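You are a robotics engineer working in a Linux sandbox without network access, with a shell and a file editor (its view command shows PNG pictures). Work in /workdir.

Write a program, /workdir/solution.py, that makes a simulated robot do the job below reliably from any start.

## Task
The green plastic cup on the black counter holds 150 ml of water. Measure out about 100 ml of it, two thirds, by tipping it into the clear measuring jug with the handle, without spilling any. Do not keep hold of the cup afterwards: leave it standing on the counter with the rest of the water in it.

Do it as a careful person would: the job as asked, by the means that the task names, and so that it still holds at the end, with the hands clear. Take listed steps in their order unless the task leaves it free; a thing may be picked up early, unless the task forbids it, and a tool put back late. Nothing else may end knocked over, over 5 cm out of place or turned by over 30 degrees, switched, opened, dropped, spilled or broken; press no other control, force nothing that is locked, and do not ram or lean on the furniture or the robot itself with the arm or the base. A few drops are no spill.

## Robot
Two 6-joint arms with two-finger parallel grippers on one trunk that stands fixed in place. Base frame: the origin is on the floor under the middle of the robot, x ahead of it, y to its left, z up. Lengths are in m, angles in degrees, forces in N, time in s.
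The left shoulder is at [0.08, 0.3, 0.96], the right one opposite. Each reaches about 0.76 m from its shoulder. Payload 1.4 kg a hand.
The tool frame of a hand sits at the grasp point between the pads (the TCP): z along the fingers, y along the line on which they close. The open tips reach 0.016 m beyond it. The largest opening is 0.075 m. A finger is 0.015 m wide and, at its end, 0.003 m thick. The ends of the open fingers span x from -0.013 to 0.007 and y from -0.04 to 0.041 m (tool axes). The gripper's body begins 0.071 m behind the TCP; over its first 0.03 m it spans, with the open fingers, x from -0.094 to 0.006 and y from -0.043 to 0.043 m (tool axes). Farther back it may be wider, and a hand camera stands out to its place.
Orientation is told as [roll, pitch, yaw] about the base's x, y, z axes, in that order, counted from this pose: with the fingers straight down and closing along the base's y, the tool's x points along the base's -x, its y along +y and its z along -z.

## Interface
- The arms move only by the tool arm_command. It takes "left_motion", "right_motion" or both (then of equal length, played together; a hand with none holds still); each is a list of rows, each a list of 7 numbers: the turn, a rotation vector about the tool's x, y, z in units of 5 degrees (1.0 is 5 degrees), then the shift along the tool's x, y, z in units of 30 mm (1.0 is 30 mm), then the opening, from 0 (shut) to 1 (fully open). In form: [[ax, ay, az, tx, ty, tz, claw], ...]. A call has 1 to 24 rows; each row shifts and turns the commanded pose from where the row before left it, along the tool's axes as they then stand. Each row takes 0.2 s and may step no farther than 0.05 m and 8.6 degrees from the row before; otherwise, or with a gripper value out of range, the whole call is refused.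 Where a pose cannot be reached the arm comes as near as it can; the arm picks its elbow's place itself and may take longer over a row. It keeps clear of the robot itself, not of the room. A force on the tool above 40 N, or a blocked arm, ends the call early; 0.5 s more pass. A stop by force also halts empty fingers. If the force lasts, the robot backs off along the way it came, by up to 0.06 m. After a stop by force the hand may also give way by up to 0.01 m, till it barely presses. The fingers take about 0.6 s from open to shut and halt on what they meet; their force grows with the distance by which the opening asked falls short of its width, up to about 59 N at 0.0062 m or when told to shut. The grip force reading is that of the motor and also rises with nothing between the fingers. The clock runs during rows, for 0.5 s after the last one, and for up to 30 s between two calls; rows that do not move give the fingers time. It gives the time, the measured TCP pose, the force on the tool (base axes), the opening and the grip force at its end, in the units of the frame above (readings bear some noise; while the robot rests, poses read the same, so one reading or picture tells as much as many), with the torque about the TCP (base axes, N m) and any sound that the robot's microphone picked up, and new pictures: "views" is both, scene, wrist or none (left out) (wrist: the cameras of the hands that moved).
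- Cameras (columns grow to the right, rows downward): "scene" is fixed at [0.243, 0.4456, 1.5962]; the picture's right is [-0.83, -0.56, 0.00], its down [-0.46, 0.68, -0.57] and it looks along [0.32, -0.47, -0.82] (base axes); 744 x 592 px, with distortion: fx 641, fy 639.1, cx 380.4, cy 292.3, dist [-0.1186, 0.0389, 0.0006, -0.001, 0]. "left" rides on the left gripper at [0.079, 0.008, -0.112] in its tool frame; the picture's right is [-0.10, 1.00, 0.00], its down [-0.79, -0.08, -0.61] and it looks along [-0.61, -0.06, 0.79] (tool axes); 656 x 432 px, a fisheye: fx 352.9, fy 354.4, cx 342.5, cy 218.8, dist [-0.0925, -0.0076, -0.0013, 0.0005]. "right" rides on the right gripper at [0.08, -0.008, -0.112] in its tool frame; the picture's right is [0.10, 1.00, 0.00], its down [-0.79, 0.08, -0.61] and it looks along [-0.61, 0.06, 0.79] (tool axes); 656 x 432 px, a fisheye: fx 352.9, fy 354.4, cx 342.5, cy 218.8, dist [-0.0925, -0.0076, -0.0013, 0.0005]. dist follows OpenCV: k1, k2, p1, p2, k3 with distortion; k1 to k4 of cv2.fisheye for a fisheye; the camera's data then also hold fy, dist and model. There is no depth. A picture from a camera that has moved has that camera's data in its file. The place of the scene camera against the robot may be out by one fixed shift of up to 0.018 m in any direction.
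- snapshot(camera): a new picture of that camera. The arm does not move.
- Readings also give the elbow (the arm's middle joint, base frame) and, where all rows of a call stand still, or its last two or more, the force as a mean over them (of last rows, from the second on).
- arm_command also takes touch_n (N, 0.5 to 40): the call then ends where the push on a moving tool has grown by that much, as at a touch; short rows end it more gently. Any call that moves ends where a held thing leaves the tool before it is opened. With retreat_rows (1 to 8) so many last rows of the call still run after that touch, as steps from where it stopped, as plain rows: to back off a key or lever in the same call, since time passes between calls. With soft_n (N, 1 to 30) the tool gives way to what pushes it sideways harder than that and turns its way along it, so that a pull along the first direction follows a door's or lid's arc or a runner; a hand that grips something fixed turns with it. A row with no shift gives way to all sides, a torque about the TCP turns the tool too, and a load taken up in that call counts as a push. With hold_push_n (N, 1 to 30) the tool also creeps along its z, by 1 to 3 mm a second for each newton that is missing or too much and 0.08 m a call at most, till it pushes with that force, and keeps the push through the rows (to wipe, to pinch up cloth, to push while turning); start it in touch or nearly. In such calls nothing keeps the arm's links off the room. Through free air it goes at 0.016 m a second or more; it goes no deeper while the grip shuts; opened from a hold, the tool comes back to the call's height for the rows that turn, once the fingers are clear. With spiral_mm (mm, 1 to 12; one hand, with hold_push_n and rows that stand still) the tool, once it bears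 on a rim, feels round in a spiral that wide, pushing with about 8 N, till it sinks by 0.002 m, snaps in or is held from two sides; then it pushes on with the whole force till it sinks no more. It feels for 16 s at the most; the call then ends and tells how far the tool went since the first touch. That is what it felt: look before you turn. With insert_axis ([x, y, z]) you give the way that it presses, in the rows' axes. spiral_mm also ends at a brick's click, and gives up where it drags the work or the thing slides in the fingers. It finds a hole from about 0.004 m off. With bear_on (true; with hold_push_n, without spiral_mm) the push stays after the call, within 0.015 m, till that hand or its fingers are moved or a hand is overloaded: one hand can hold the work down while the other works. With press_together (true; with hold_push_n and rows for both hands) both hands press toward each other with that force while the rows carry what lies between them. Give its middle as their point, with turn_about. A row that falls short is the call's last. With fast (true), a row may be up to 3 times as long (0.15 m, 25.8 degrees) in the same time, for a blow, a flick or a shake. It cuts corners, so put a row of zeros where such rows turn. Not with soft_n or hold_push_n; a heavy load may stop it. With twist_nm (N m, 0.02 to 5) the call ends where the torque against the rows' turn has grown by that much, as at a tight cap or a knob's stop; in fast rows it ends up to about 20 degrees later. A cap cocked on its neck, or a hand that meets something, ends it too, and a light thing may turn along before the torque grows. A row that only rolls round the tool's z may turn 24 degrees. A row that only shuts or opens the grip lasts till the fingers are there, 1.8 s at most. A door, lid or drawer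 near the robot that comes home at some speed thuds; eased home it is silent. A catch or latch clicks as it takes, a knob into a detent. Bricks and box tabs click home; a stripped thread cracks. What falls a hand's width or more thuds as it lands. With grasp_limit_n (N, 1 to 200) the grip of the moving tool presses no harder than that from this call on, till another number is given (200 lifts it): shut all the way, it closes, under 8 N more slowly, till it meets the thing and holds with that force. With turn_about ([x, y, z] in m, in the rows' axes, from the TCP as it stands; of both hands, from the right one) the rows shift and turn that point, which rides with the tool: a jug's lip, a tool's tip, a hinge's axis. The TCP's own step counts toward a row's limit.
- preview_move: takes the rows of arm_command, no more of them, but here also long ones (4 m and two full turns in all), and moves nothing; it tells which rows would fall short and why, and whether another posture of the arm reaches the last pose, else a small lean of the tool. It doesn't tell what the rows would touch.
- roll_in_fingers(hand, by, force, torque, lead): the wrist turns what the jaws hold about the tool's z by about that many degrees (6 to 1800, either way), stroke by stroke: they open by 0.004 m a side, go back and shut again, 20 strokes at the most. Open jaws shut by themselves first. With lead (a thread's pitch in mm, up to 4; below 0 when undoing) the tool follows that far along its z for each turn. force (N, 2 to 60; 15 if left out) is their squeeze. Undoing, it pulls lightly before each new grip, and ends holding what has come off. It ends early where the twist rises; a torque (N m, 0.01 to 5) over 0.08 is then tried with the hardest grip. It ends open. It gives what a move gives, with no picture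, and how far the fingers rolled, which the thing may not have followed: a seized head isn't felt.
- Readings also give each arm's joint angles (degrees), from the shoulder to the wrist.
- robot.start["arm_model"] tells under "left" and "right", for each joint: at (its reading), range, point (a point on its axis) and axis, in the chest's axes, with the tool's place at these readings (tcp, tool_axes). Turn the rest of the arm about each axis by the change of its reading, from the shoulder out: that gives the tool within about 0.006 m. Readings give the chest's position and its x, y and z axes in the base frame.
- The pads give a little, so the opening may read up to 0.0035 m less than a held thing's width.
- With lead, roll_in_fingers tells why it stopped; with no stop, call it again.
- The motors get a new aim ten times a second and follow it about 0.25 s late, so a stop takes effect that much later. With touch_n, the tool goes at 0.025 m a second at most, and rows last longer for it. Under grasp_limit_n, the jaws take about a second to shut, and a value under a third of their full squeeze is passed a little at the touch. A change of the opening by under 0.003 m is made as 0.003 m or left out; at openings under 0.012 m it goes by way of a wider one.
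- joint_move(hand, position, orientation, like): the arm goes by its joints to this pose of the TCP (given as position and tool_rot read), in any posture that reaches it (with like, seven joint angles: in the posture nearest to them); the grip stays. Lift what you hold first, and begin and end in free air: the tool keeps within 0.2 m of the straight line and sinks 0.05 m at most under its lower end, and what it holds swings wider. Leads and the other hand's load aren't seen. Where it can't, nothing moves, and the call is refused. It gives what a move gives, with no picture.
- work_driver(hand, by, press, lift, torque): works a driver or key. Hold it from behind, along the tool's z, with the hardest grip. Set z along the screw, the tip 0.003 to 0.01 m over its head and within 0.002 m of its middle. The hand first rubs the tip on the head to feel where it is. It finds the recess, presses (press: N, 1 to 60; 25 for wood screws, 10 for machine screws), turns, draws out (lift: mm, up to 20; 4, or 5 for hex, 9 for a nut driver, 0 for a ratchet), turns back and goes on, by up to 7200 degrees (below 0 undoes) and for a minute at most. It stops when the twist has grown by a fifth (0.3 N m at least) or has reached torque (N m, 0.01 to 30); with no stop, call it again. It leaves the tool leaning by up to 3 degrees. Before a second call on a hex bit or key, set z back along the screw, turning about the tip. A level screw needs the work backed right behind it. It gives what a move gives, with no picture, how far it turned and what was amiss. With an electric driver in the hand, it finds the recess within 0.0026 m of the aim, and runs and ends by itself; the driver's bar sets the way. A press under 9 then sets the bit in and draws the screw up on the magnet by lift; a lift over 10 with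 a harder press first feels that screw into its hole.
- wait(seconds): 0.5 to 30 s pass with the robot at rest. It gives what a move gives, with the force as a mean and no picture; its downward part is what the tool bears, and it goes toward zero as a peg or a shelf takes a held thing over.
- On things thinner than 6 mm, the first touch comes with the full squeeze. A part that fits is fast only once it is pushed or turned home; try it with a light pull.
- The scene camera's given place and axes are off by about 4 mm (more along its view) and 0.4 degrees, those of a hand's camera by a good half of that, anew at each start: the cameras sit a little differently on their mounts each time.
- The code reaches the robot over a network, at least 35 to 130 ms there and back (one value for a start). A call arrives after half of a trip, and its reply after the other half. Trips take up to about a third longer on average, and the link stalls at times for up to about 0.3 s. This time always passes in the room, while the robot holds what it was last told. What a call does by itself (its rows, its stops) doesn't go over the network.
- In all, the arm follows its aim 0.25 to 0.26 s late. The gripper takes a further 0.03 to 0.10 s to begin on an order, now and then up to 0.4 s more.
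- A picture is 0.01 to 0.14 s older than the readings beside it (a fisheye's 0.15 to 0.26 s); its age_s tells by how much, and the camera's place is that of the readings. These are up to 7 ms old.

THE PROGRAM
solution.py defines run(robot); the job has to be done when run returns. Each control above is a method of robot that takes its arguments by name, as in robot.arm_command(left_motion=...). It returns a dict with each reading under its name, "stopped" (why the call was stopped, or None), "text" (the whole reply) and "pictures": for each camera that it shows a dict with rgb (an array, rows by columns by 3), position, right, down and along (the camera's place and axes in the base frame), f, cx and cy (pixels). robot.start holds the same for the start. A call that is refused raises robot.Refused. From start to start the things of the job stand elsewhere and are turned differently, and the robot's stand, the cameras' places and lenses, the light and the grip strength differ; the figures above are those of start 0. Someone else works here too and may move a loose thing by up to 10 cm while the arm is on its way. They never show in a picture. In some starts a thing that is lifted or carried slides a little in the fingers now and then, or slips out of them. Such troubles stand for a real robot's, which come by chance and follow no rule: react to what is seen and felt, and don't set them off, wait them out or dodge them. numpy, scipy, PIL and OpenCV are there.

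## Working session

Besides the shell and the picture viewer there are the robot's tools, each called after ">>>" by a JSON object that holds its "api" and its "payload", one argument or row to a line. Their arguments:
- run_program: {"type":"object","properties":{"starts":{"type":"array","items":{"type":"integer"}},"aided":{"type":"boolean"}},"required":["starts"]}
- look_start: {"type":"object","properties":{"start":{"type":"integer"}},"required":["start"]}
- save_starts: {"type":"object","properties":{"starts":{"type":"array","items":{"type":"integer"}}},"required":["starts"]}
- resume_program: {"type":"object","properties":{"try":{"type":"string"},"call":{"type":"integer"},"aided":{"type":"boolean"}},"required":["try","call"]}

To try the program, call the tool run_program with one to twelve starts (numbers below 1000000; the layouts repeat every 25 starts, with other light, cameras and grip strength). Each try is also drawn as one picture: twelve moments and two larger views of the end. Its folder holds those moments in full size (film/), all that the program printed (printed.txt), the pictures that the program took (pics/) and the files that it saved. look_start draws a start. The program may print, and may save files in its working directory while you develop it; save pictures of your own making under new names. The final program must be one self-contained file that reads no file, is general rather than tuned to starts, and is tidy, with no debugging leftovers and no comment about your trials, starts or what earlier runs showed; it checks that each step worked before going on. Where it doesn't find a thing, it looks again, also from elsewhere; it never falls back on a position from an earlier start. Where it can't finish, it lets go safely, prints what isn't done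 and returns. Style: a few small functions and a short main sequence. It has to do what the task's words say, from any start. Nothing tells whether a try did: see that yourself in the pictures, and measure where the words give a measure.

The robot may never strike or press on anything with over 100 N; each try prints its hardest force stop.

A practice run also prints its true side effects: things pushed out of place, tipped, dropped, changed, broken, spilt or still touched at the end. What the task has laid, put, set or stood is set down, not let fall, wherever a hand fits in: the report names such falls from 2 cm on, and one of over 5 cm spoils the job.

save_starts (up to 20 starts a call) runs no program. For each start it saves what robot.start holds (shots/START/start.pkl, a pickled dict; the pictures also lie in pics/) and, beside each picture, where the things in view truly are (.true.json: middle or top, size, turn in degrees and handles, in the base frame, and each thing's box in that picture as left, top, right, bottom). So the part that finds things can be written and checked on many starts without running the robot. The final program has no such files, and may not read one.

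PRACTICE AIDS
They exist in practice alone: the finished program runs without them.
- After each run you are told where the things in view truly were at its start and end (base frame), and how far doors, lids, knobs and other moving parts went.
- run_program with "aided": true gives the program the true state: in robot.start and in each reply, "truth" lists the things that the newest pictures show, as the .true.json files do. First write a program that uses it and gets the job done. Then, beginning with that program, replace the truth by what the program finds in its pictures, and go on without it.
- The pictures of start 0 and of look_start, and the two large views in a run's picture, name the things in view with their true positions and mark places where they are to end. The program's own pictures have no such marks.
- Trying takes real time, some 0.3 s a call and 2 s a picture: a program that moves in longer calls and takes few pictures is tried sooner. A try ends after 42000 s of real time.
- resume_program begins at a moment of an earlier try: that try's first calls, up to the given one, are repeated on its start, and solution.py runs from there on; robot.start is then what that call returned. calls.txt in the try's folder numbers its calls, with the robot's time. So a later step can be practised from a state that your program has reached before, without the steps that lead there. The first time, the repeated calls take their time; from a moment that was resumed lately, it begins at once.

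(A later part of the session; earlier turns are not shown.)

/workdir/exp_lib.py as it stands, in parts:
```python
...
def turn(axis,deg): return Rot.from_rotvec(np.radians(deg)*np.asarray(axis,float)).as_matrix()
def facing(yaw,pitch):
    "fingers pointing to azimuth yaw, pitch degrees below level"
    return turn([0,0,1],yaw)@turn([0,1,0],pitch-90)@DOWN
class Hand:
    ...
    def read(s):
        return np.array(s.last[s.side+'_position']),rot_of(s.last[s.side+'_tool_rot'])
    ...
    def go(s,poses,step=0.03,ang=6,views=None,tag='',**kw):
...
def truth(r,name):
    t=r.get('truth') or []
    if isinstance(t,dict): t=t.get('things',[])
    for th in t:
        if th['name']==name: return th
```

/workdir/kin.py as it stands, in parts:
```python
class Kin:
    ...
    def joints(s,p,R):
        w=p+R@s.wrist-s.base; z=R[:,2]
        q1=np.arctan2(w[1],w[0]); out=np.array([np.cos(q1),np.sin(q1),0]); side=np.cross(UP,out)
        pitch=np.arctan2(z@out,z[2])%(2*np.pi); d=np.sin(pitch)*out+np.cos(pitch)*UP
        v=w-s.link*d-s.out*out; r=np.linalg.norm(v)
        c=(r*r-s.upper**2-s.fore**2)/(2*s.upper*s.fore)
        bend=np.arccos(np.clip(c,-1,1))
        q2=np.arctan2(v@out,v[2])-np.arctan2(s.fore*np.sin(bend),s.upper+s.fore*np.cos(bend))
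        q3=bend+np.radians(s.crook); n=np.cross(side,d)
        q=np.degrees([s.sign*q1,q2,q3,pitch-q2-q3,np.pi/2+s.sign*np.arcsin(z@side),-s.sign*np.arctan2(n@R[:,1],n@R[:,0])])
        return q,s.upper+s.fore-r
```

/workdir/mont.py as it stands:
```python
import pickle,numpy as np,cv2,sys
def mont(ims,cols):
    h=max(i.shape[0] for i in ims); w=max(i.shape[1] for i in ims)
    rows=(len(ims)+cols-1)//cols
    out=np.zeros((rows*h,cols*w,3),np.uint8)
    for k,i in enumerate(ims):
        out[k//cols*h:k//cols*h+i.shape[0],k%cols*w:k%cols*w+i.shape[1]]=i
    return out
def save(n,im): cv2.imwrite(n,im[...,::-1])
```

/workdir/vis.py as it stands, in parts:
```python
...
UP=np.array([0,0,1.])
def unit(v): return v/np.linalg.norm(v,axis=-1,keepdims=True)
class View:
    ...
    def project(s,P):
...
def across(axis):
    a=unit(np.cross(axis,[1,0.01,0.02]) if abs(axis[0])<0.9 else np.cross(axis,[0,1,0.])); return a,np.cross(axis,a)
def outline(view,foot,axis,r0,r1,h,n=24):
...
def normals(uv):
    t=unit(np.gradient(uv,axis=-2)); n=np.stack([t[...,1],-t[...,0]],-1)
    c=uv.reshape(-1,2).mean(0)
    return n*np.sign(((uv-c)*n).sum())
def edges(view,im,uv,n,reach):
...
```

```bash
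cd /workdir && sed -i 's/np.pi\/2+s.sign\*np.arcsin/np.pi\/2-s.sign*np.arcsin/' kin.py && cat > t3.py <<'E'
from vis import *; from exp_lib import *
exec(open('kin.py').read())
st=pickle.load(open('shots/2/start.pkl','rb'))
k=Kin(st,'right')
def hd(a): return np.array([np.cos(np.radians(a)),np.sin(np.radians(a)),0])
def margin(p,R):
    q,m=k.joints(p,R); return min((q-k.range[:,0]).min()-8,(k.range[:,1]-q).min()-8,m*1000),q
for pitch in (20,25,30,40):
  for r in (0.45,0.6,0.66,0.7,0.73):
    best=[]
    for beta in (-105,-90,-75,-60):
      b=(-99,)
      for psi in range(0,180,10):
        L=hd(psi); R0=facing(psi+beta,pitch); ms=[]
        for th,dz,back in ((0,0.115,0.02),(45,0.04,0.025),(78,0.025,0.025)):
            if th==0: dz,back=0.04,0.09
            T=turn(np.cross(UP,L),th); lip=k.base*[1,1,0]+[r,0,0.889+dz]-back*L
            p=lip-T@(0.05*UP+0.037*L); m,q=margin(p,T@R0); ms.append(m)
        b=max(b,(round(min(ms),1),beta,psi,tuple(q.round().astype(int).tolist())))
      best.append(b)
    print(pitch,r,*[f'{b[1]}:{b[0]}@{b[2]}' for b in best],best[1][3])
  print('grasp',[(r,round(margin(k.base*[1,1,0]+[r,0,0.794],facing(0,pitch))[0])) for r in (0.4,0.45,0.5,0.6,0.66,0.68,0.7,0.72)])
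E
python3 t3.py
```

```text
20 0.45 -105:-18.0@150 -90:14.8@60 -75:27.3@80 -60:33.6@80 (14, 29, 135, -65, 153, -71)
20 0.6 -105:7.7@130 -90:30.1@70 -75:38.9@70 -60:46.1@70 (7, 48, 98, -50, 137, -74)
20 0.66 -105:16.8@110 -90:34.0@80 -75:39.5@70 -60:37.9@80 (4, 57, 81, -42, 124, -76)
20 0.7 -105:26.5@80 -90:34.4@70 -75:34.0@80 -60:4.3@80 (6, 69, 56, -29, 136, -75)
20 0.73 -105:5.1@80 -90:15.4@80 -75:4.3@80 -60:-24.9@80 (4, 76, 42, -22, 123, -76)
grasp [(0.4, -2), (0.45, 8), (0.5, 17), (0.6, 34), (0.66, 46), (0.68, 43), (0.7, 38), (0.72, 25)]
25 0.45 -105:-14.1@150 -90:16.9@150 -75:31.0@80 -60:36.6@80 (-16, 32, 128, -62, 39, -85)
25 0.6 -105:10.0@130 -90:31.3@80 -75:38.6@80 -60:41.0@70 (6, 47, 98, -49, 130, -75)
25 0.66 -105:20.2@70 -90:35.1@80 -75:38.4@80 -60:31.4@80 (5, 58, 76, -37, 130, -75)
25 0.7 -105:24.3@80 -90:33.3@80 -75:21.4@80 -60:-7.5@80 (5, 68, 55, -27, 129, -75)
25 0.73 -105:-5.4@80 -90:3.4@80 -75:-8.3@80 -60:-36.7@80 (5, 82, 27, -13, 129, -75)
grasp [(0.4, 11), (0.45, 19), (0.5, 27), (0.6, 44), (0.66, 47), (0.68, 43), (0.7, 35), (0.72, 15)]
30 0.45 -105:-9.9@160 -90:18.7@70 -75:35.1@80 -60:39.9@80 (12, 28, 132, -58, 151, -69)
30 0.6 -105:11.5@120 -90:34.1@80 -75:39.1@80 -60:41.7@80 (7, 49, 93, -44, 136, -73)
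30 0.66 -105:24.7@80 -90:34.8@80 -75:39.7@80 -60:18.5@80 (6, 61, 70, -32, 135, -74)
30 0.7 -105:12.9@80 -90:17.8@80 -75:7.0@80 -60:-20.3@80 (6, 72, 46, -20, 135, -74)
30 0.73 -105:-16.8@80 -90:-11.9@80 -75:-22.4@80 -60:-49.6@80 (5, 88, 14, -4, 134, -74)
grasp [(0.4, 17), (0.45, 30), (0.5, 38), (0.6, 54), (0.66, 47), (0.68, 42), (0.7, 22), (0.72, 2)]
40 0.45 -105:-2.9@160 -90:21.4@90 -75:36.7@90 -60:38.0@90 (9, 28, 132, -59, 138, -72)
40 0.6 -105:20.3@90 -90:34.8@90 -75:37.4@90 -60:34.4@80 (6, 51, 88, -38, 135, -73)
40 0.66 -105:20.4@80 -90:20.8@80 -75:10.5@80 -60:-10.6@80 (7, 67, 54, -17, 146, -69)
40 0.7 -105:-17.3@80 -90:-18.2@80 -75:-28.3@80 -60:-49.3@80 (7, 87, 14, 3, 145, -69)
40 0.73 -105:-46.9@80 -90:-47.6@80 -75:-57.5@80 -60:-78.4@80 (6, 87, 14, 2, 145, -70)
grasp [(0.4, 25), (0.45, 38), (0.5, 51), (0.6, 57), (0.66, 32), (0.68, 12), (0.7, -8), (0.72, -28)]
```

```bash
cd /workdir && cat > exp2.py <<'E'
def hd(a): return np.array([np.cos(np.radians(a)),np.sin(np.radians(a)),0])
def fit_cup(v,foot,axis,reaches=(25,20,12,6,3,2)):
    im=gaussian_filter(v.green,0.7); a,b=across(axis)
    def pose(x): return foot+x[:3],unit(axis+x[3]*a+x[4]*b)
    def model(x): return v.project(outline(v,*pose(x),0.0288,0.0369,0.1))
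    x=np.zeros(5); sg=np.array([.02,.02,.02,.1,.1])
    for reach in reaches:
        uv=model(x); n=normals(uv).reshape(-1,2); uv=uv.reshape(-1,2)
        e,m=edges(v,im,uv,n,reach); w=(m>1.5)*1.
        x=least_squares(lambda x:np.r_[w*((model(x).reshape(-1,2)-e)*n).sum(1),x/sg*.5],x,loss='soft_l1' if reach>5 else 'cauchy',f_scale=max(.5,reach/6),x_scale=sg).x
    res=((model(x).reshape(-1,2)-e)*n).sum(1)
    return *pose(x),np.mean(w*(abs(res)<1))
def align(a,b): return Rot.align_vectors([b],[a])[0].as_matrix()
def run(robot):
    log=[]
    cup=truth(robot.start,'plastic cup'); jug=truth(robot.start,'measuring jug')
    c=np.array(cup['centre']); j=np.array(jug['centre'])-0.015*hd(jug['yaw']); j[2]=0.889
    h=Hand(robot,'right',log); l=Hand(robot,'left',log)
    yaw=np.degrees(np.arctan2(c[1]+0.3,c[0]-0.06)); f=hd(yaw); R=facing(yaw,30)
    foot,axis=c-0.05*UP,UP
    r=h.go([(c-0.14*f+0.1*UP,R),(c-0.12*f+0.03*UP,R)],views='wrist',tag='pre')
    for back in (0.06,0.0):
        foot,axis,q=fit_cup(View(r['pictures']['right']),foot,axis); print('cup',foot,axis,q)
        A=align(UP,axis); p=foot+0.048*axis-back*(A@f)
        h.go([(p,A@R)],tag='in',step=0.015)
        r=h.go([(2*p-h.read()[0],A@R)],views='wrist',tag=f'in{back}')
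    foot,axis,q=fit_cup(View(r['pictures']['right']),foot,axis); p,Rm=h.read(); print('in hand',Rm.T@(foot-p),Rm.T@axis,q)
    h.claw=0
    r=h.go([(h.p,h.R)]*5,views='both',tag='grip',grasp_limit_n=20); print(truth(r,'plastic cup'))
    foot,axis,q=fit_cup(View(r['pictures']['right']),foot,axis); p,Rm=h.read(); print('in hand',Rm.T@(foot-p),Rm.T@axis,q)
    ft,ut=Rm.T@(foot-p),Rm.T@axis
    r=h.go([(h.p+0.14*UP,h.R)],step=0.015,views='both',tag='lift'); print(truth(r,'plastic cup'))
    p,Rm=h.read(); foot,axis,q=fit_cup(View(r['pictures']['right']),p+Rm@ft,Rm@ut); print('in hand',Rm.T@(foot-p),Rm.T@axis,q,'read',foot+.05*axis,axis)
    ft,ut=Rm.T@(foot-p),Rm.T@axis
    psi=np.degrees(np.arctan2(j[1]+0.3,j[0]-0.06))+80; L=hd(psi)
    R0=facing(psi-90,30); R0=align(R0@ut,UP)@R0
    def pose(th):
        T=turn(np.cross(UP,L),th); lip=j-L*np.interp(th,[0,40],[0.08,0.025])+UP*np.interp(th,[0,45,75],[0.05,0.05,0.03])
        foot=lip-T@(0.1*UP+0.037*L)
        return foot-T@R0@ft,T@R0
    Rl=facing(-45,65); l.go([(l.p+0.14*UP,facing(-20,65)),(np.array([0.49,0.11,1.02]),Rl)],tag='obs')
    h.go([pose(0)],step=0.015,views='both',tag='p0')
    th=0
    for t in (30,45,52,58,62,66,70,74):
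        h.go([pose(x) for x in np.linspace(th,t,int(np.ceil((t-th)/2))+1)[1:]]+[pose(t)]*6,tag='tilt'); th=t
        for k in range(2):
            r=h.go([pose(t)]*(1+10*k),views='both' if k else None,tag=f'th{t}')
        s=robot.snapshot(camera='left'); log.append((f'L{t}',s))
        p,Rm=h.read(); print(t,'read tilt',np.degrees(np.arccos((Rm@ut)[2])),p+Rm@(ft+0.05*ut),truth(r,'plastic cup'),truth(r,'measuring jug'))
    h.go([pose(x) for x in np.linspace(th,0,20)],views='both',tag='back')
    s=robot.snapshot(camera='left'); log.append((f'Lend',s))
    pickle.dump(log,open('log.pkl','wb'))
E
cat vis.py exp_lib.py kin.py exp2.py > solution.py
```

```text
(no output)
```

>>> {"api": "run_program", "payload": {
  "starts": [2],
  "aided": true
}}

```text
start 2: the program ran to its end; ended at 77 s after 43 calls; force stops 0; side effects: spilled 7 ml or g; spilled 7 ml, and the words allow no drop; beaker is still touched; something was spilt; picture: runs/004_start2/film.png
truly, at the start (base frame, m): plastic cup middle [0.61, -0.227, 0.794], turned -16.0 degrees; measuring jug middle [0.599, -0.01, 0.816], turned 71.0 degrees; spare pump head middle [0.772, 0.299, 0.895], slid to -0.0 (shut 0.0, open 0.011); spare pump middle [0.78, 0.3, 0.813], turned -82.0 degrees; clear spare bottle middle [0.78, 0.3, 0.805], turned -82.0 degrees; sponge middle [0.78, -0.29, 0.76]; top vanity unit drawer middle [0.708, 0.115, 0.632], slid to 0.0 (shut 0.0, open 0.415); toothbrush middle [0.82, -0.19, 0.752], turned -10.0 degrees; scrubbing brush middle [0.827, -0.4, 0.786], turned 5.0 degrees
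truly, at the end (base frame, m): plastic cup middle [0.616, -0.136, 0.878], turned -27.0 degrees; measuring jug middle [0.599, -0.004, 0.816], turned 66.0 degrees; tumbler middle [0.79, -0.09, 0.79], turned -90.0 degrees; toothbrush middle [0.82, -0.19, 0.752], turned -10.0 degrees; sponge middle [0.78, -0.29, 0.76]; funnel middle [0.8, 0.07, 0.783], turned 70.0 degrees; rubber basin plug middle [0.885, -0.005, 0.763], turned -70.0 degrees; scrubbing brush middle [0.827, -0.4, 0.786], turned 5.0 degrees; nail brush middle [0.92, -0.27, 0.761], turned -75.0 degrees; spare pump head middle [0.772, 0.299, 0.895], slid to -0.0 (shut 0.0, open 0.011); spare pump middle [0.78, 0.3, 0.813], turned -82.0 degrees; clear spare bottle middle [0.78, 0.3, 0.805], turned -82.0 degrees; blue refill cap middle [0.89, 0.2, 0.91], turned -98.0 degrees; soap refill bottle middle [0.89, 0.2, 0.83], turned -98.0 degrees; lid middle [1.04, -0.24, 0.792], turned -90.0 degrees
truly, parts that move: spare pump head slides from 0 (shut) to 11 (open) mm: -0 at the start, -0 to -0 on the way, -0 at the end; top vanity unit drawer slides from 0 (shut) to 415 (open) mm: 0 at the start, 0 to 0 on the way, 0 at the end; left cleaning cupboard door turns from 0 (shut) to 108 (open) degrees: 0 at the start, 0 to 0 on the way, 0 at the end
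[-1.9 -1.6 -5.9] rot err [-0.1  1.6  0.4] q [32.6, 43.2, 0.0, 95.2, -29.5, 132.3, -56.2] w 0.0677 17.1 F [0.6, 1.1, 0.7]
66 read tilt 65.60238926270681 [ 0.61774769 -0.10755908  0.9322965 ] {'name': 'plastic cup', 'centre': [0.616, -0.114, 0.93], 'size': [0.074, 0.072, 0.1], 'yaw': -6.0, 'tilt': 65, 'foot_top_z': [0.862, 0.998]} {'name': 'measuring jug', 'centre': [0.599, -0.007, 0.816], 'size': [0.173, 0.12, 0.145], 'yaw': 69.0, 'tilt': 0, 'foot_top_z': [0.744, 0.889], 'handles': [[0.627, 0.068, 0.824]]}
tilt right t 62.1 p [ 0.6103 -0.1118  0.9347] err mm [-0.7 -1.2 -2.7] rot err [0.2 1.  0.4] q [33.1, 44.3, 0.0, 95.5, -33.9, 133.7, -61.2] w 0.0677 16.7 F [0.7, 0.1, 1.2]
th70 right t 62.9 p [ 0.6103 -0.1117  0.9346] err mm [-0.7 -1.1 -2.8] rot err [0.2 1.  0.4] q [33.1, 44.3, 0.0, 95.5, -33.9, 133.7, -61.2] w 0.0677 16.7 F [0.0, 0.1, 1.2]
th70 right t 65.7 p [ 0.6101 -0.1116  0.9343] err mm [-0.9 -1.  -3.1] rot err [0.2 1.  0.4] q [33.1, 44.3, 0.0, 95.5, -34.0, 133.7, -61.2] w 0.0677 16.7 F [-0.1, -0.8, 0.2]
70 read tilt 69.5308459910703 [ 0.6184586  -0.10599086  0.93682591] {'name': 'plastic cup', 'centre': [0.617, -0.113, 0.935], 'size': [0.074, 0.072, 0.1], 'yaw': -2.0, 'tilt': 69, 'foot_top_z': [0.869, 1.002]} {'name': 'measuring jug', 'centre': [0.599, -0.007, 0.816], 'size': [0.173, 0.12, 0.145], 'yaw': 69.0, 'tilt': 0, 'foot_top_z': [0.744, 0.889], 'handles': [[0.627, 0.068, 0.824]]}
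tilt right t 68.1 p [ 0.6108 -0.111   0.9369] err mm [ 0.2 -1.6 -2.1] rot err [0.2 1.2 0.5] q [33.5, 45.5, 0.0, 95.5, -37.4, 135.0, -66.2] w 0.0677 16.4 F [-1.5, -0.2, 1.1]
th74 right t 68.9 p [ 0.6108 -0.111   0.9368] err mm [ 0.2 -1.6 -2.2] rot err [0.2 1.2 0.5] q [33.5, 45.5, 0.0, 95.5, -37.4, 135.0, -66.2] w 0.0677 16.1 F [-0.3, -0.9, 1.5]
th74 right t 71.8 p [ 0.6107 -0.1108  0.9366] err mm [ 0.1 -1.4 -2.4] rot err [0.2 1.2 0.5] q [33.5, 45.5, 0.0, 95.5, -37.4, 135.0, -66.2] w 0.0677 16.3 F [-0.5, -0.2, 0.7]
74 read tilt 73.43337947758509 [ 0.61900137 -0.10500821  0.93889157] {'name': 'plastic cup', 'centre': [0.618, -0.112, 0.938], 'size': [0.074, 0.072, 0.1], 'yaw': 1.0, 'tilt': 73, 'foot_top_z': [0.874, 1.002]} {'name': 'measuring jug', 'centre': [0.599, -0.007, 0.816], 'size': [0.173, 0.12, 0.145], 'yaw': 69.0, 'tilt': 0, 'foot_top_z': [0.744, 0.889], 'handles': [[0.627, 0.068, 0.824]]}
back right t 76.6 p [ 0.6148 -0.1375  0.8745] err mm [ -4.5  -0.2 -10.9] rot err [-0.8  1.7  0.2] q [16.0, 37.9, 0.0, 95.9, -10.8, 88.7, -0.7] w 0.0677 16.3 F [3.9, 1.3, 0.4]
```

```bash
cd /workdir && grep -v '^tilt\|^th' runs/004_start2/printed.txt | sed "s/'size': \[[^]]*\], //g; s/'name': //g; s/'handles.*//" | cut -c1-260 && python3 -c "
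from mont import *
L=pickle.load(open('runs/004_start2/log.pkl','rb')); d=dict(L)
ims=[d['grip']['pictures']['right']['rgb'],d['p0']['pictures']['right']['rgb'],d['th70']['pictures']['right']['rgb']]
ims+=[d[k]['pictures']['scene']['rgb'][130:562,60:716] for k in ('p0','th45','th70')]
ims+=[d[k]['pictures']['left']['rgb'] for k in ('L45','L58','L70')]
save('v/a.png',np.clip(mont(ims,3)*1.5,0,255).astype(np.uint8))
"
```

```text
pre right t 3.4 p [ 0.488  -0.2444  0.8236] err mm [-3.  -1.6 -0.4] rot err [-0.   0.5 -0.2] q [7.4, 23.0, 0.0, 141.3, -43.7, 89.9, 0.0] w 0.0749 0.1 F [-1.6, -0.5, 2.9]
cup [ 0.61680356 -0.23329448  0.7284476 ] [0.03450034 0.0193988  0.9992164 ] 0.9791666666666666
in right t 5.3 p [ 0.5588 -0.2386  0.7827] err mm [-0.2  1.6  4.1] rot err [ 0.2 -0.7  0.2] q [7.0, 40.2, 0.0, 122.5, -41.3, 89.8, -1.0] w 0.0749 0.1 F [-6.2, 0.0, 3.8]
in0.06 right t 6.2 p [ 0.5573 -0.2405  0.7752] err mm [-1.9  1.4  0.7] rot err [-0.   0.1  0.1] q [6.9, 41.2, 0.0, 122.4, -41.4, 89.8, -1.1] w 0.0749 0.2 F [-1.9, 1.3, 1.5]
cup [ 0.61933557 -0.23069349  0.73875127] [0.01189055 0.01899888 0.9997488 ] 0.9270833333333334
in right t 7.9 p [ 0.6188 -0.2303  0.7886] err mm [-1.1 -0.5  1.9] rot err [ 0.2 -0.2  0.4] q [7.1, 47.1, 0.0, 105.8, -32.4, 89.8, -1.1] w 0.0749 0.1 F [-5.1, -0.1, 1.9]
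in0.0 right t 8.7 p [ 0.6204 -0.229   0.7889] err mm [-0.6  0.3  4. ] rot err [ 0.2 -0.4  0.5] q [7.2, 47.4, 0.0, 105.3, -32.4, 89.8, -1.1] w 0.0749 0.0 F [-4.3, -1.0, 1.7]
in hand [0.03669418 0.0014445  0.03200857] [-0.87616884 -0.00442926 -0.48198397] 0.4479166666666667
grip right t 11.0 p [ 0.6204 -0.2293  0.7882] err mm [-0.6 -0.   3.3] rot err [ 0.1 -0.3  0.3] q [7.3, 47.5, 0.0, 105.3, -32.3, 89.9, -1.2] w 0.068 17.4 F [-4.2, -1.1, 2.2]
{'plastic cup', 'centre': [0.623, -0.231, 0.794], 'yaw': -37.0, 'tilt': 0, 'foot_top_z': [0.744, 0.844]}
in hand [ 0.03590861 -0.00137145  0.03235843] [-0.87819231 -0.00137305 -0.47830574] 0.3229166666666667
lift right t 13.8 p [ 0.61   -0.2315  0.8962] err mm [-11.   -2.2 -28.7] rot err [-0.8  4.1  0. ] q [7.3, 31.5, 0.0, 99.3, -5.9, 90.4, -1.2] w 0.0677 17.8 F [-0.7, -0.3, -3.9]
{'plastic cup', 'centre': [0.612, -0.233, 0.9], 'yaw': -37.0, 'tilt': 5, 'foot_top_z': [0.846, 0.954]}
in hand [ 0.03477519 -0.00184894  0.03223015] [-0.85617396  0.00708087 -0.51663915] 0.4375 read [ 0.61995122 -0.23160446  0.8991447 ] [0.06320614 0.03682538 0.99732085]
obs left t 17.1 p [0.4894 0.1126 1.0236] err mm [-0.6  2.6  3.6] rot err [-0.2 -0.6  0.3] q [22.2, 34.6, 0.0, 49.9, 71.4, 80.7, -20.6] w 0.0749 0.1 F [-10.9, 4.9, -5.4]
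p0 right t 19.1 p [ 0.6068 -0.1434  0.8692] err mm [-12.5  -6.1 -16.2] rot err [-1.3  3.7 -0.2] q [15.7, 37.1, 0.0, 97.0, -9.1, 88.7, -0.6] w 0.0677 17.8 F [-6.5, -2.4, -2.1]
30 read tilt 30.355763461040144 [ 0.61434802 -0.12276675  0.89982753] {'plastic cup', 'centre': [0.609, -0.127, 0.897], 'yaw': -24.0, 'tilt': 29, 'foot_top_z': [0.829, 0.966]} {'measuring jug', 'centre': [0.599, -0.009, 0.817], 'yaw': 70.0, 'tilt': 0, 'foot_to
45 read tilt 44.65176529091456 [ 0.61250759 -0.11030585  0.91665024] {'plastic cup', 'centre': [0.609, -0.115, 0.913], 'yaw': -18.0, 'tilt': 43, 'foot_top_z': [0.842, 0.985]} {'measuring jug', 'centre': [0.599, -0.007, 0.816], 'yaw': 69.0, 'tilt': 0, 'foot_top
52 read tilt 51.62908518932868 [ 0.61435868 -0.10986124  0.91982208] {'plastic cup', 'centre': [0.611, -0.115, 0.917], 'yaw': -14.0, 'tilt': 50, 'foot_top_z': [0.845, 0.988]} {'measuring jug', 'centre': [0.599, -0.007, 0.816], 'yaw': 69.0, 'tilt': 0, 'foot_top
58 read tilt 57.7701628611466 [ 0.61670902 -0.10904554  0.92543655] {'plastic cup', 'centre': [0.615, -0.115, 0.922], 'yaw': -11.0, 'tilt': 57, 'foot_top_z': [0.852, 0.993]} {'measuring jug', 'centre': [0.599, -0.007, 0.816], 'yaw': 69.0, 'tilt': 0, 'foot_top_
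62 read tilt 61.683196383980906 [ 0.61720742 -0.10702012  0.92993049] {'plastic cup', 'centre': [0.615, -0.113, 0.927], 'yaw': -8.0, 'tilt': 61, 'foot_top_z': [0.858, 0.997]} {'measuring jug', 'centre': [0.599, -0.007, 0.816], 'yaw': 69.0, 'tilt': 0, 'foot_top
66 read tilt 65.60238926270681 [ 0.61774769 -0.10755908  0.9322965 ] {'plastic cup', 'centre': [0.616, -0.114, 0.93], 'yaw': -6.0, 'tilt': 65, 'foot_top_z': [0.862, 0.998]} {'measuring jug', 'centre': [0.599, -0.007, 0.816], 'yaw': 69.0, 'tilt': 0, 'foot_top_z
70 read tilt 69.5308459910703 [ 0.6184586  -0.10599086  0.93682591] {'plastic cup', 'centre': [0.617, -0.113, 0.935], 'yaw': -2.0, 'tilt': 69, 'foot_top_z': [0.869, 1.002]} {'measuring jug', 'centre': [0.599, -0.007, 0.816], 'yaw': 69.0, 'tilt': 0, 'foot_top_z
74 read tilt 73.43337947758509 [ 0.61900137 -0.10500821  0.93889157] {'plastic cup', 'centre': [0.618, -0.112, 0.938], 'yaw': 1.0, 'tilt': 73, 'foot_top_z': [0.874, 1.002]} {'measuring jug', 'centre': [0.599, -0.007, 0.816], 'yaw': 69.0, 'tilt': 0, 'foot_top_z
back right t 76.6 p [ 0.6148 -0.1375  0.8745] err mm [ -4.5  -0.2 -10.9] rot err [-0.8  1.7  0.2] q [16.0, 37.9, 0.0, 95.9, -10.8, 88.7, -0.7] w 0.0677 16.3 F [3.9, 1.3, 0.4]
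```

View /workdir/v/a.png

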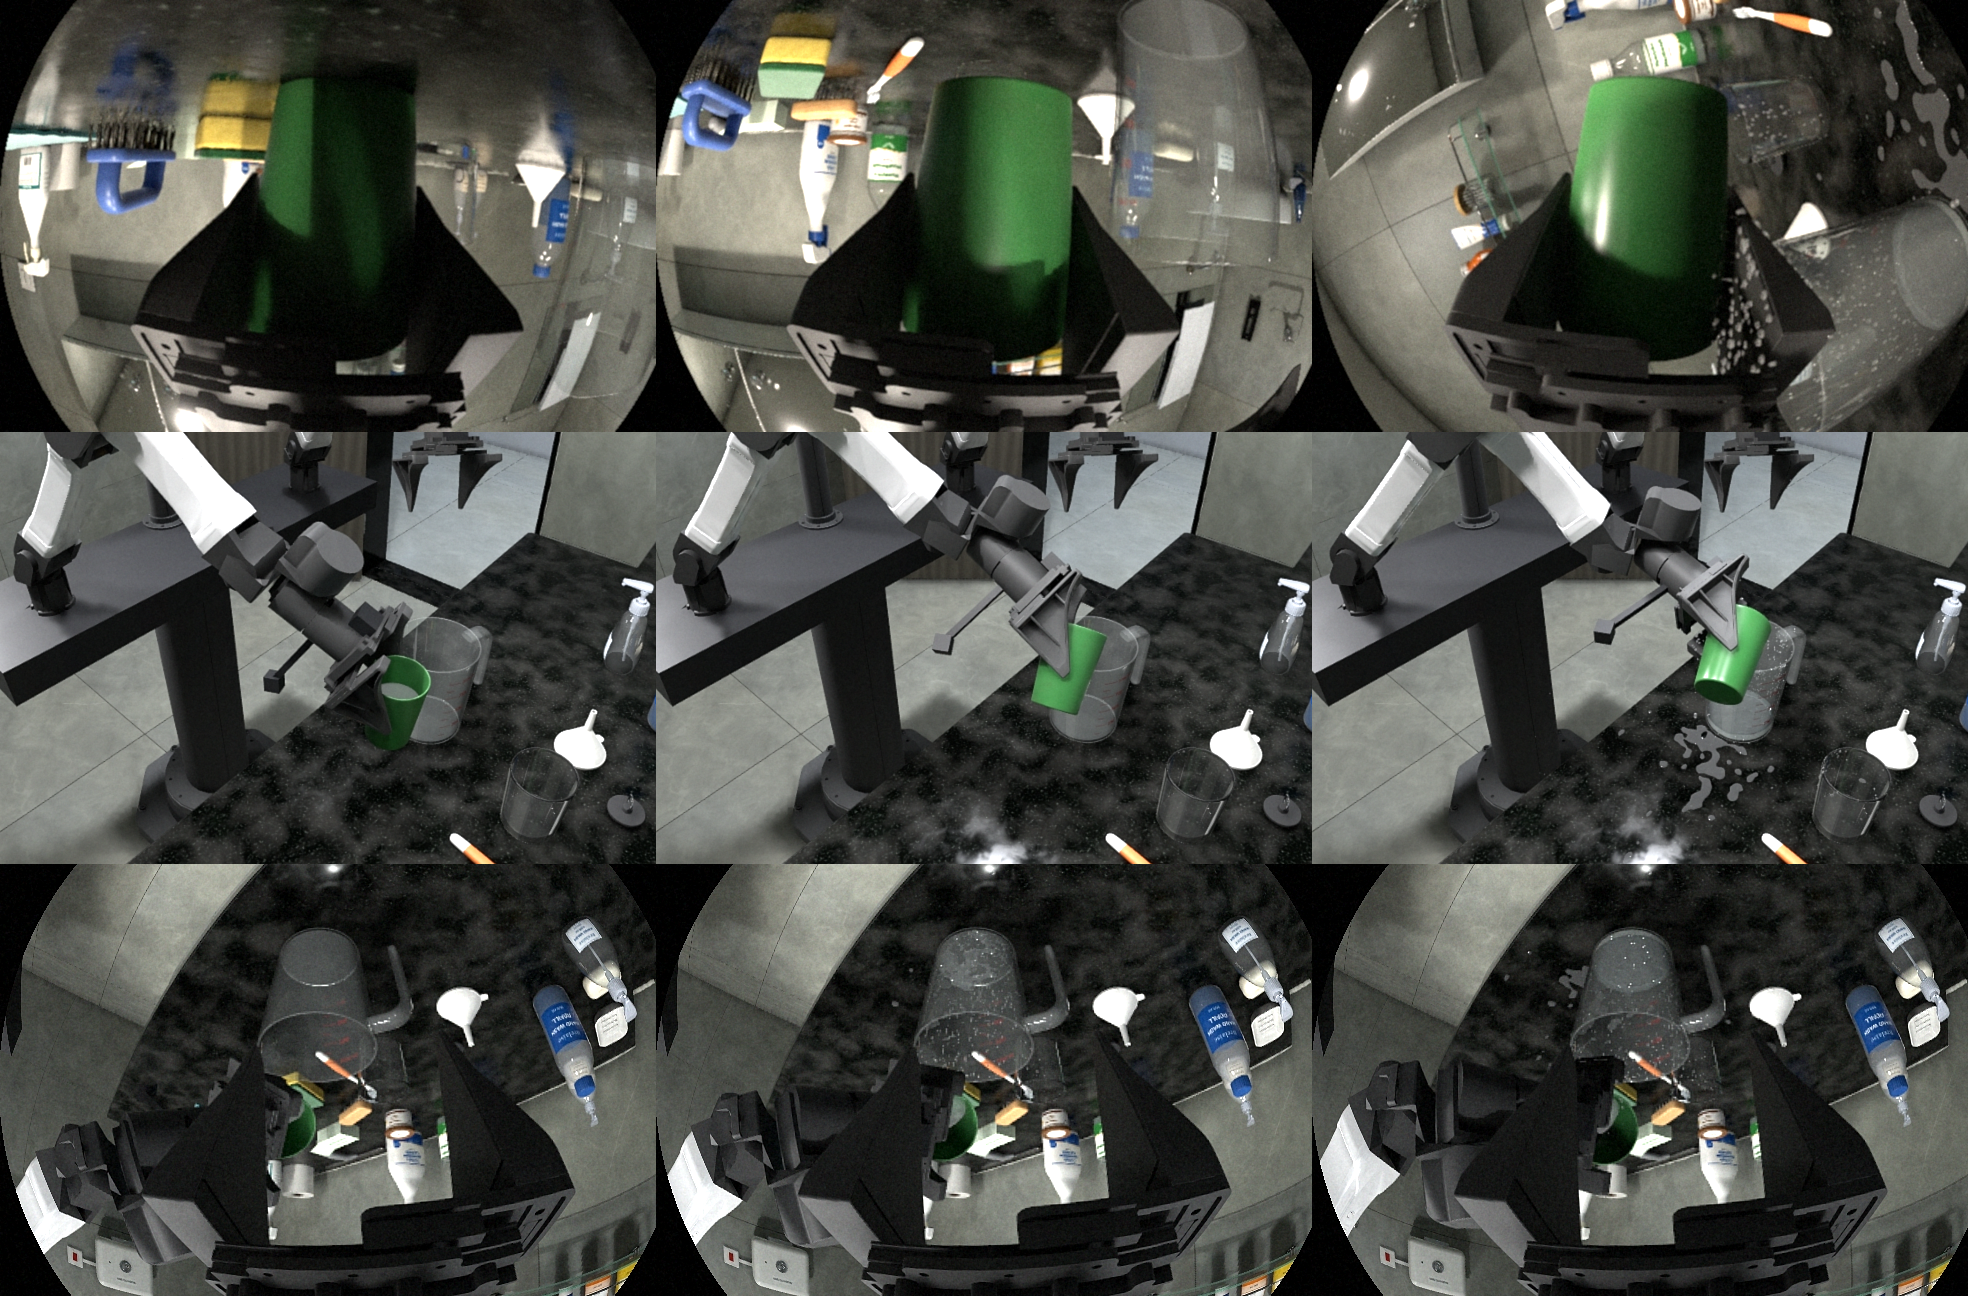

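```bash
cd /workdir && python3 -c "
from mont import *
L=pickle.load(open('runs/004_start2/log.pkl','rb')); d=dict(L)
def z(im,x0,y0,x1,y1,s,g=2): return np.clip(cv2.resize(im[y0:y1,x0:x1],None,fx=s,fy=s,interpolation=cv2.INTER_CUBIC)*float(g),0,255).astype(np.uint8)
ks=(52,58,62,74)
ims=[z(d[f'th{k}']['pictures']['right']['rgb'],380,120,656,420,1.7) for k in ks]
ims+=[z(d[f'th{k}']['pictures']['scene']['rgb'],370,250,570,470,2.3) for k in ks]
save('v/a.png',mont(ims,4))
"; ls runs/004_start2/film; grep '^th' runs/004_start2/printed.txt | cut -c1-40
```

```text
00_0s.png
01_5s.png
02_14s.png
03_19s.png
04_25s.png
05_35s.png
06_41s.png
07_54s.png
08_60s.png
09_66s.png
10_77s.png
11_77s.png
th30 right t 24.8 p [ 0.6051 -0.1262  0.
th30 right t 27.6 p [ 0.6051 -0.1261  0.
th45 right t 32.1 p [ 0.6036 -0.1146  0.
th45 right t 34.9 p [ 0.6036 -0.1146  0.
th52 right t 38.5 p [ 0.6056 -0.1147  0.
th52 right t 41.4 p [ 0.6056 -0.1146  0.
th58 right t 44.8 p [ 0.6083 -0.1142  0.
th58 right t 47.6 p [ 0.6081 -0.1141  0.
th62 right t 50.8 p [ 0.6088 -0.1124  0.
th62 right t 53.6 p [ 0.6087 -0.1123  0.
th66 right t 56.9 p [ 0.6094 -0.1131  0.
th66 right t 59.7 p [ 0.6093 -0.113   0.
th70 right t 62.9 p [ 0.6103 -0.1117  0.
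th70 right t 65.7 p [ 0.6101 -0.1116  0.
th74 right t 68.9 p [ 0.6108 -0.111   0.
th74 right t 71.8 p [ 0.6107 -0.1108  0.
```

View /workdir/v/a.png

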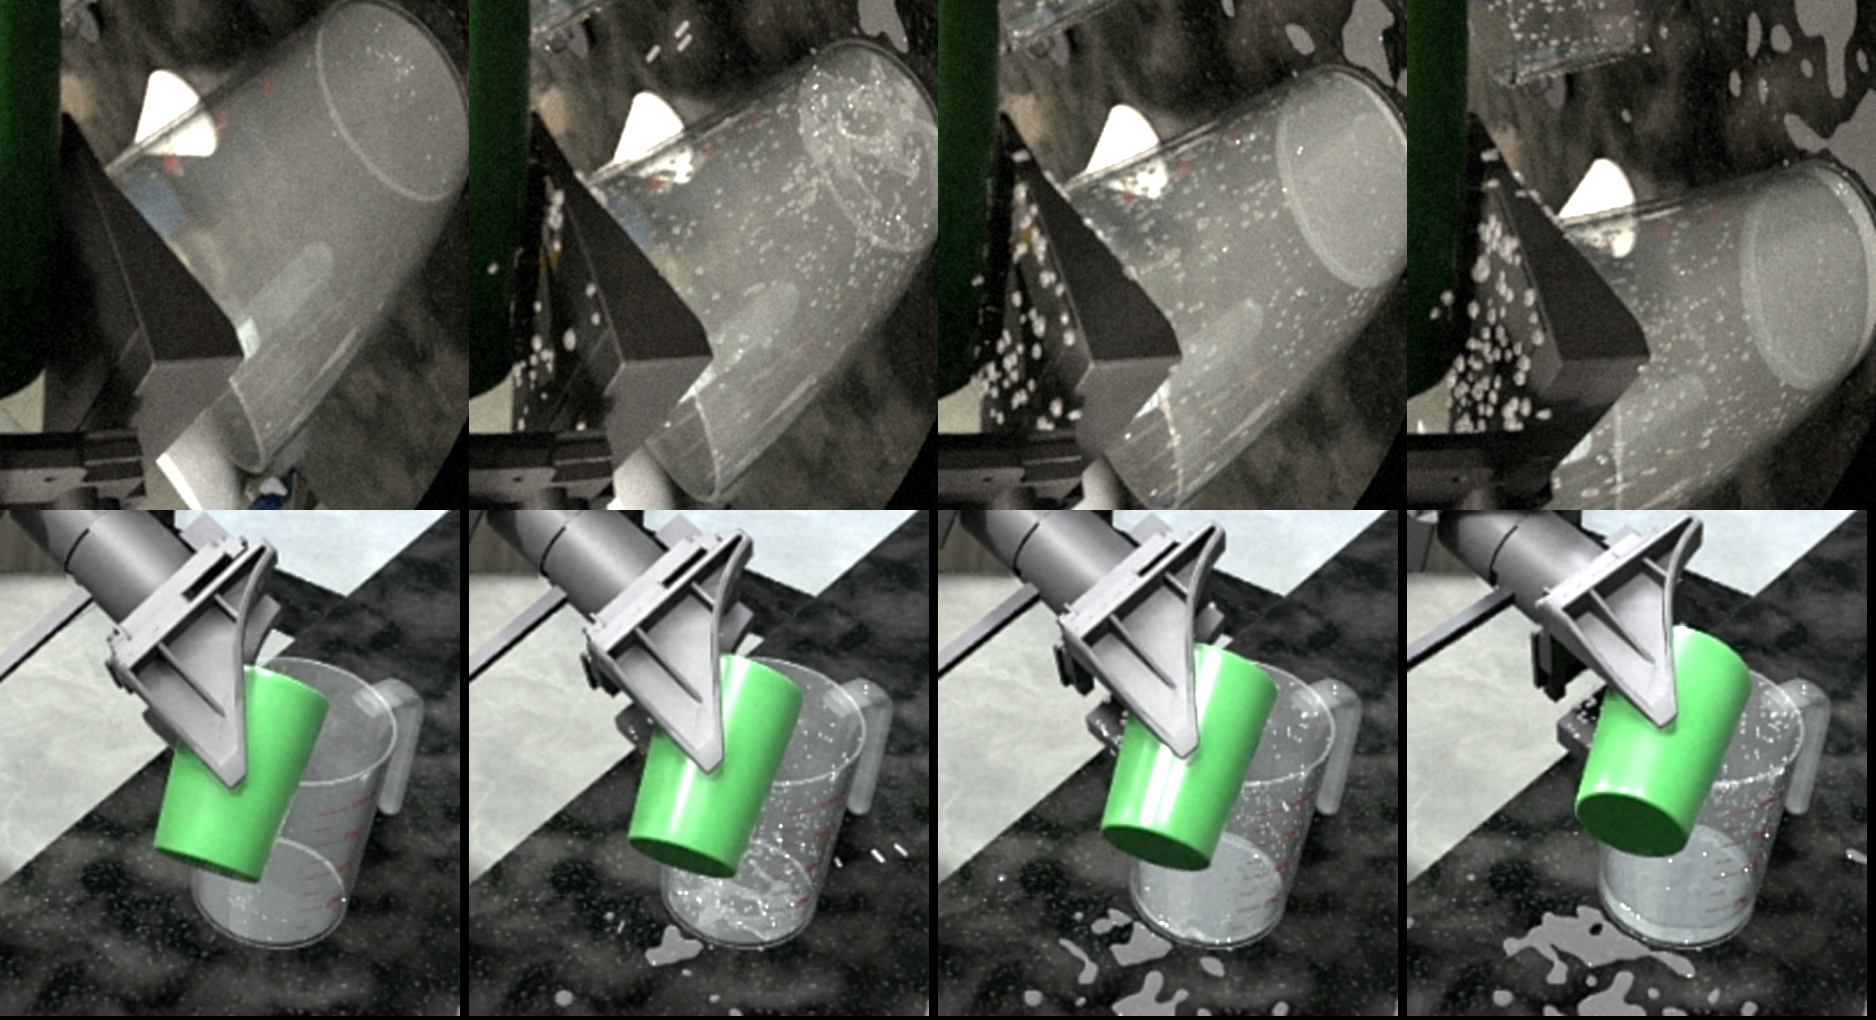

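View /workdir/runs/004_start2/film.png

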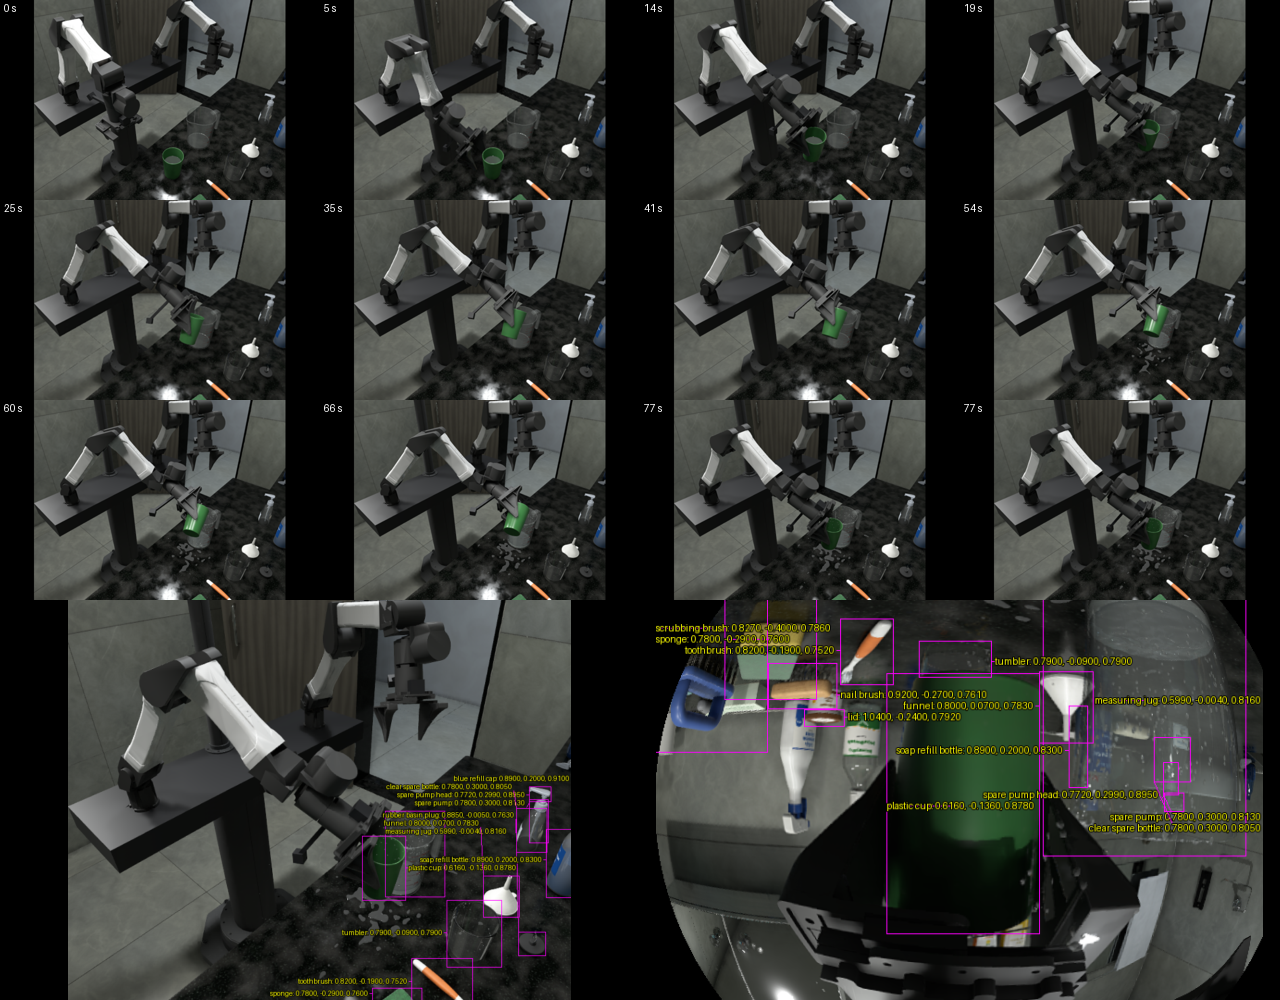

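```bash
cd /workdir && python3 - <<'E'
s=open('exp2.py').read()
head=s[:s.index("    psi=np.degrees")]
tail='''    BETA=-60
    psi=np.degrees(np.arctan2(j[1]+0.3,j[0]-0.06))+70; L=hd(psi)
    R0=facing(psi+BETA,30); R0=align(R0@ut,UP)@R0
    def pose(th):
        T=turn(np.cross(UP,L),th); lip=j-L*np.interp(th,[0,40],[0.08,0.005])+UP*np.interp(th,[0,45,75],[0.125,0.075,0.05])
        foot=lip-T@(0.1*UP+0.037*L)
        return foot-T@R0@ft,T@R0
    Rl=facing(-48,50); l.go([(l.p+0.14*UP,facing(-20,60)),(np.array([0.56,0.13,0.99]),Rl)],tag='obs')
    h.go([pose(0)],step=0.015,views='both',tag='p0')
    th=0
    for t,rate in ((46,2),(56,2),(62,2),(70,4)):
        r=h.go([pose(x) for x in np.linspace(th,t,int(np.ceil((t-th)/rate))+1)[1:]],tag='tilt'); th=t
        for k in range(3 if t>50 else 1):
            for cam in ('left','scene'):
                s=robot.snapshot(camera=cam); log.append((f'{cam}{t}_{k}',s))
            print(s.get('time'))
        r=robot.wait(seconds=3)
        s=robot.snapshot(camera='left'); log.append((f'left{t}_e',s))
        print(truth(s,'plastic cup'),truth(s,'measuring jug'))
    h.go([pose(x) for x in np.linspace(th,0,20)],views='both',tag='back')
    s=robot.snapshot(camera='left'); log.append((f'Lend',s))
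    pickle.dump(log,open('log.pkl','wb'))
'''
open('exp3.py','w').write(head+tail)
E
cat vis.py exp_lib.py kin.py exp3.py > solution.py
```

```text
(no output)
```

>>> {"api": "run_program", "payload": {
  "starts": [27],
  "aided": true
}}

```text
start 27: the program ran to its end; ended at 49 s after 43 calls; force stops 0; side effects: spilled 2 ml, and the words allow no drop; beaker is still touched; picture: runs/005_start27/film.png
truly, at the start (base frame, m): plastic cup middle [0.61, -0.227, 0.794], turned -16.0 degrees; measuring jug middle [0.599, -0.01, 0.816], turned 71.0 degrees; spare pump head middle [0.772, 0.299, 0.895], slid to -0.0 (shut 0.0, open 0.011); spare pump middle [0.78, 0.3, 0.813], turned -82.0 degrees; clear spare bottle middle [0.78, 0.3, 0.805], turned -82.0 degrees; sponge middle [0.78, -0.29, 0.76]; top vanity unit drawer middle [0.708, 0.115, 0.632], slid to 0.0 (shut 0.0, open 0.415); toothbrush middle [0.82, -0.19, 0.752], turned -10.0 degrees; scrubbing brush middle [0.827, -0.4, 0.786], turned 5.0 degrees
truly, at the end (base frame, m): plastic cup middle [0.604, -0.142, 0.953], turned 3.0 degrees; measuring jug middle [0.599, -0.01, 0.816], turned 71.0 degrees; tumbler middle [0.79, -0.09, 0.79], turned -90.0 degrees; spare pump head middle [0.772, 0.299, 0.895], slid to -0.0 (shut 0.0, open 0.011); toothbrush middle [0.82, -0.19, 0.752], turned -10.0 degrees; sponge middle [0.78, -0.29, 0.76]; spare pump middle [0.78, 0.3, 0.813], turned -82.0 degrees; funnel middle [0.8, 0.07, 0.783], turned 70.0 degrees; clear spare bottle middle [0.78, 0.3, 0.805], turned -82.0 degrees; blue refill cap middle [0.89, 0.2, 0.91], turned -98.0 degrees; rubber basin plug middle [0.885, -0.005, 0.763], turned -70.0 degrees; soap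 refill bottle middle [0.89, 0.2, 0.83], turned -98.0 degrees; scrubbing brush middle [0.827, -0.4, 0.786], turned 5.0 degrees; nail brush middle [0.92, -0.27, 0.761], turned -75.0 degrees; bar of soap middle [0.895, 0.315, 0.759], turned -80.0 degrees
truly, parts that move: spare pump head slides from 0 (shut) to 11 (open) mm: -0 at the start, -0 to -0 on the way, -0 at the end; top vanity unit drawer slides from 0 (shut) to 415 (open) mm: 0 at the start, 0 to 0 on the way, 0 at the end; left cleaning cupboard door turns from 0 (shut) to 108 (open) degrees: 0 at the start, 0 to 0 on the way, 0 at the end
] err mm [0.5 2.4 2.6] rot err [ 0.  -0.8  0.9] q [14.3, 34.3, 0.0, 62.7, 47.1, 69.8, -26.5] w 0.075 0.0 F [-8.6, 1.9, -3.4]
p0 right t 18.9 p [ 0.5983 -0.1483  0.9499] err mm [ -7.9  -5.  -10.4] rot err [-0.7  2.5 -1.1] q [10.0, 32.0, 0.0, 84.0, 13.8, 67.0, -13.1] w 0.0667 16.5 F [-0.6, 0.0, -1.8]
tilt right t 24.2 p [ 0.5937 -0.0977  0.9436] err mm [ -6.4  -2.5 -10.8] rot err [-0.2  2.3  0.2] q [28.6, 43.1, 0.0, 63.7, 33.8, 109.3, -33.7] w 0.0667 17.2 F [-0.4, -0.7, -2.0]
None
{'name': 'plastic cup', 'centre': [0.6, -0.091, 0.943], 'size': [0.074, 0.072, 0.1], 'yaw': 2.0, 'tilt': 43, 'foot_top_z': [0.881, 1.005]} {'name': 'measuring jug', 'centre': [0.599, -0.01, 0.816], 'size': [0.173, 0.12, 0.145], 'yaw': 71.0, 'tilt': 0, 'foot_top_z': [0.744, 0.889], 'handles': [[0.626, 0.066, 0.824]]}
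tilt right t 29.6 p [ 0.5932 -0.0971  0.9476] err mm [ -6.9  -1.4 -10.1] rot err [ 0.1  2.1 -0.1] q [31.1, 46.1, 0.0, 59.6, 36.8, 117.8, -37.9] w 0.0667 16.8 F [4.9, 2.1, -0.6]
None
None
None
{'name': 'plastic cup', 'centre': [0.6, -0.09, 0.944], 'size': [0.074, 0.072, 0.1], 'yaw': 2.0, 'tilt': 53, 'foot_top_z': [0.885, 1.003]} {'name': 'measuring jug', 'centre': [0.599, -0.01, 0.816], 'size': [0.173, 0.12, 0.145], 'yaw': 71.0, 'tilt': 0, 'foot_top_z': [0.744, 0.889], 'handles': [[0.626, 0.066, 0.824]]}
tilt right t 35.0 p [ 0.595  -0.0959  0.951 ] err mm [-5.  -0.9 -8.7] rot err [0.3 1.9 0.2] q [32.3, 48.2, 0.0, 57.0, 38.0, 122.6, -41.0] w 0.0667 16.7 F [1.8, 0.4, 0.7]
None
None
None
{'name': 'plastic cup', 'centre': [0.602, -0.09, 0.946], 'size': [0.074, 0.072, 0.1], 'yaw': 3.0, 'tilt': 58, 'foot_top_z': [0.888, 1.004]} {'name': 'measuring jug', 'centre': [0.599, -0.01, 0.816], 'size': [0.173, 0.12, 0.145], 'yaw': 71.0, 'tilt': 0, 'foot_top_z': [0.744, 0.889], 'handles': [[0.626, 0.066, 0.824]]}
tilt right t 40.3 p [ 0.5959 -0.0944  0.9537] err mm [-3.9 -1.4 -8.4] rot err [0.1 1.6 0.2] q [34.1, 51.0, 0.0, 54.2, 39.0, 129.5, -44.9] w 0.0667 17.0 F [-11.9, -9.5, -3.4]
None
None
None
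{'name': 'plastic cup', 'centre': [0.603, -0.088, 0.948], 'size': [0.074, 0.072, 0.1], 'yaw': 3.0, 'tilt': 66, 'foot_top_z': [0.893, 1.002]} {'name': 'measuring jug', 'centre': [0.599, -0.01, 0.816], 'size': [0.173, 0.12, 0.145], 'yaw': 71.0, 'tilt': 0, 'foot_top_z': [0.744, 0.889], 'handles': [[0.626, 0.066, 0.824]]}
back right t 49.4 p [ 0.6012 -0.1452  0.9432] err mm [ -5.   -1.9 -17.1] rot err [-1.3  2.8 -0.3] q [10.3, 33.6, 0.0, 82.5, 14.4, 67.0, -13.9] w 0.0667 16.3 F [2.9, 1.2, -1.3]
```

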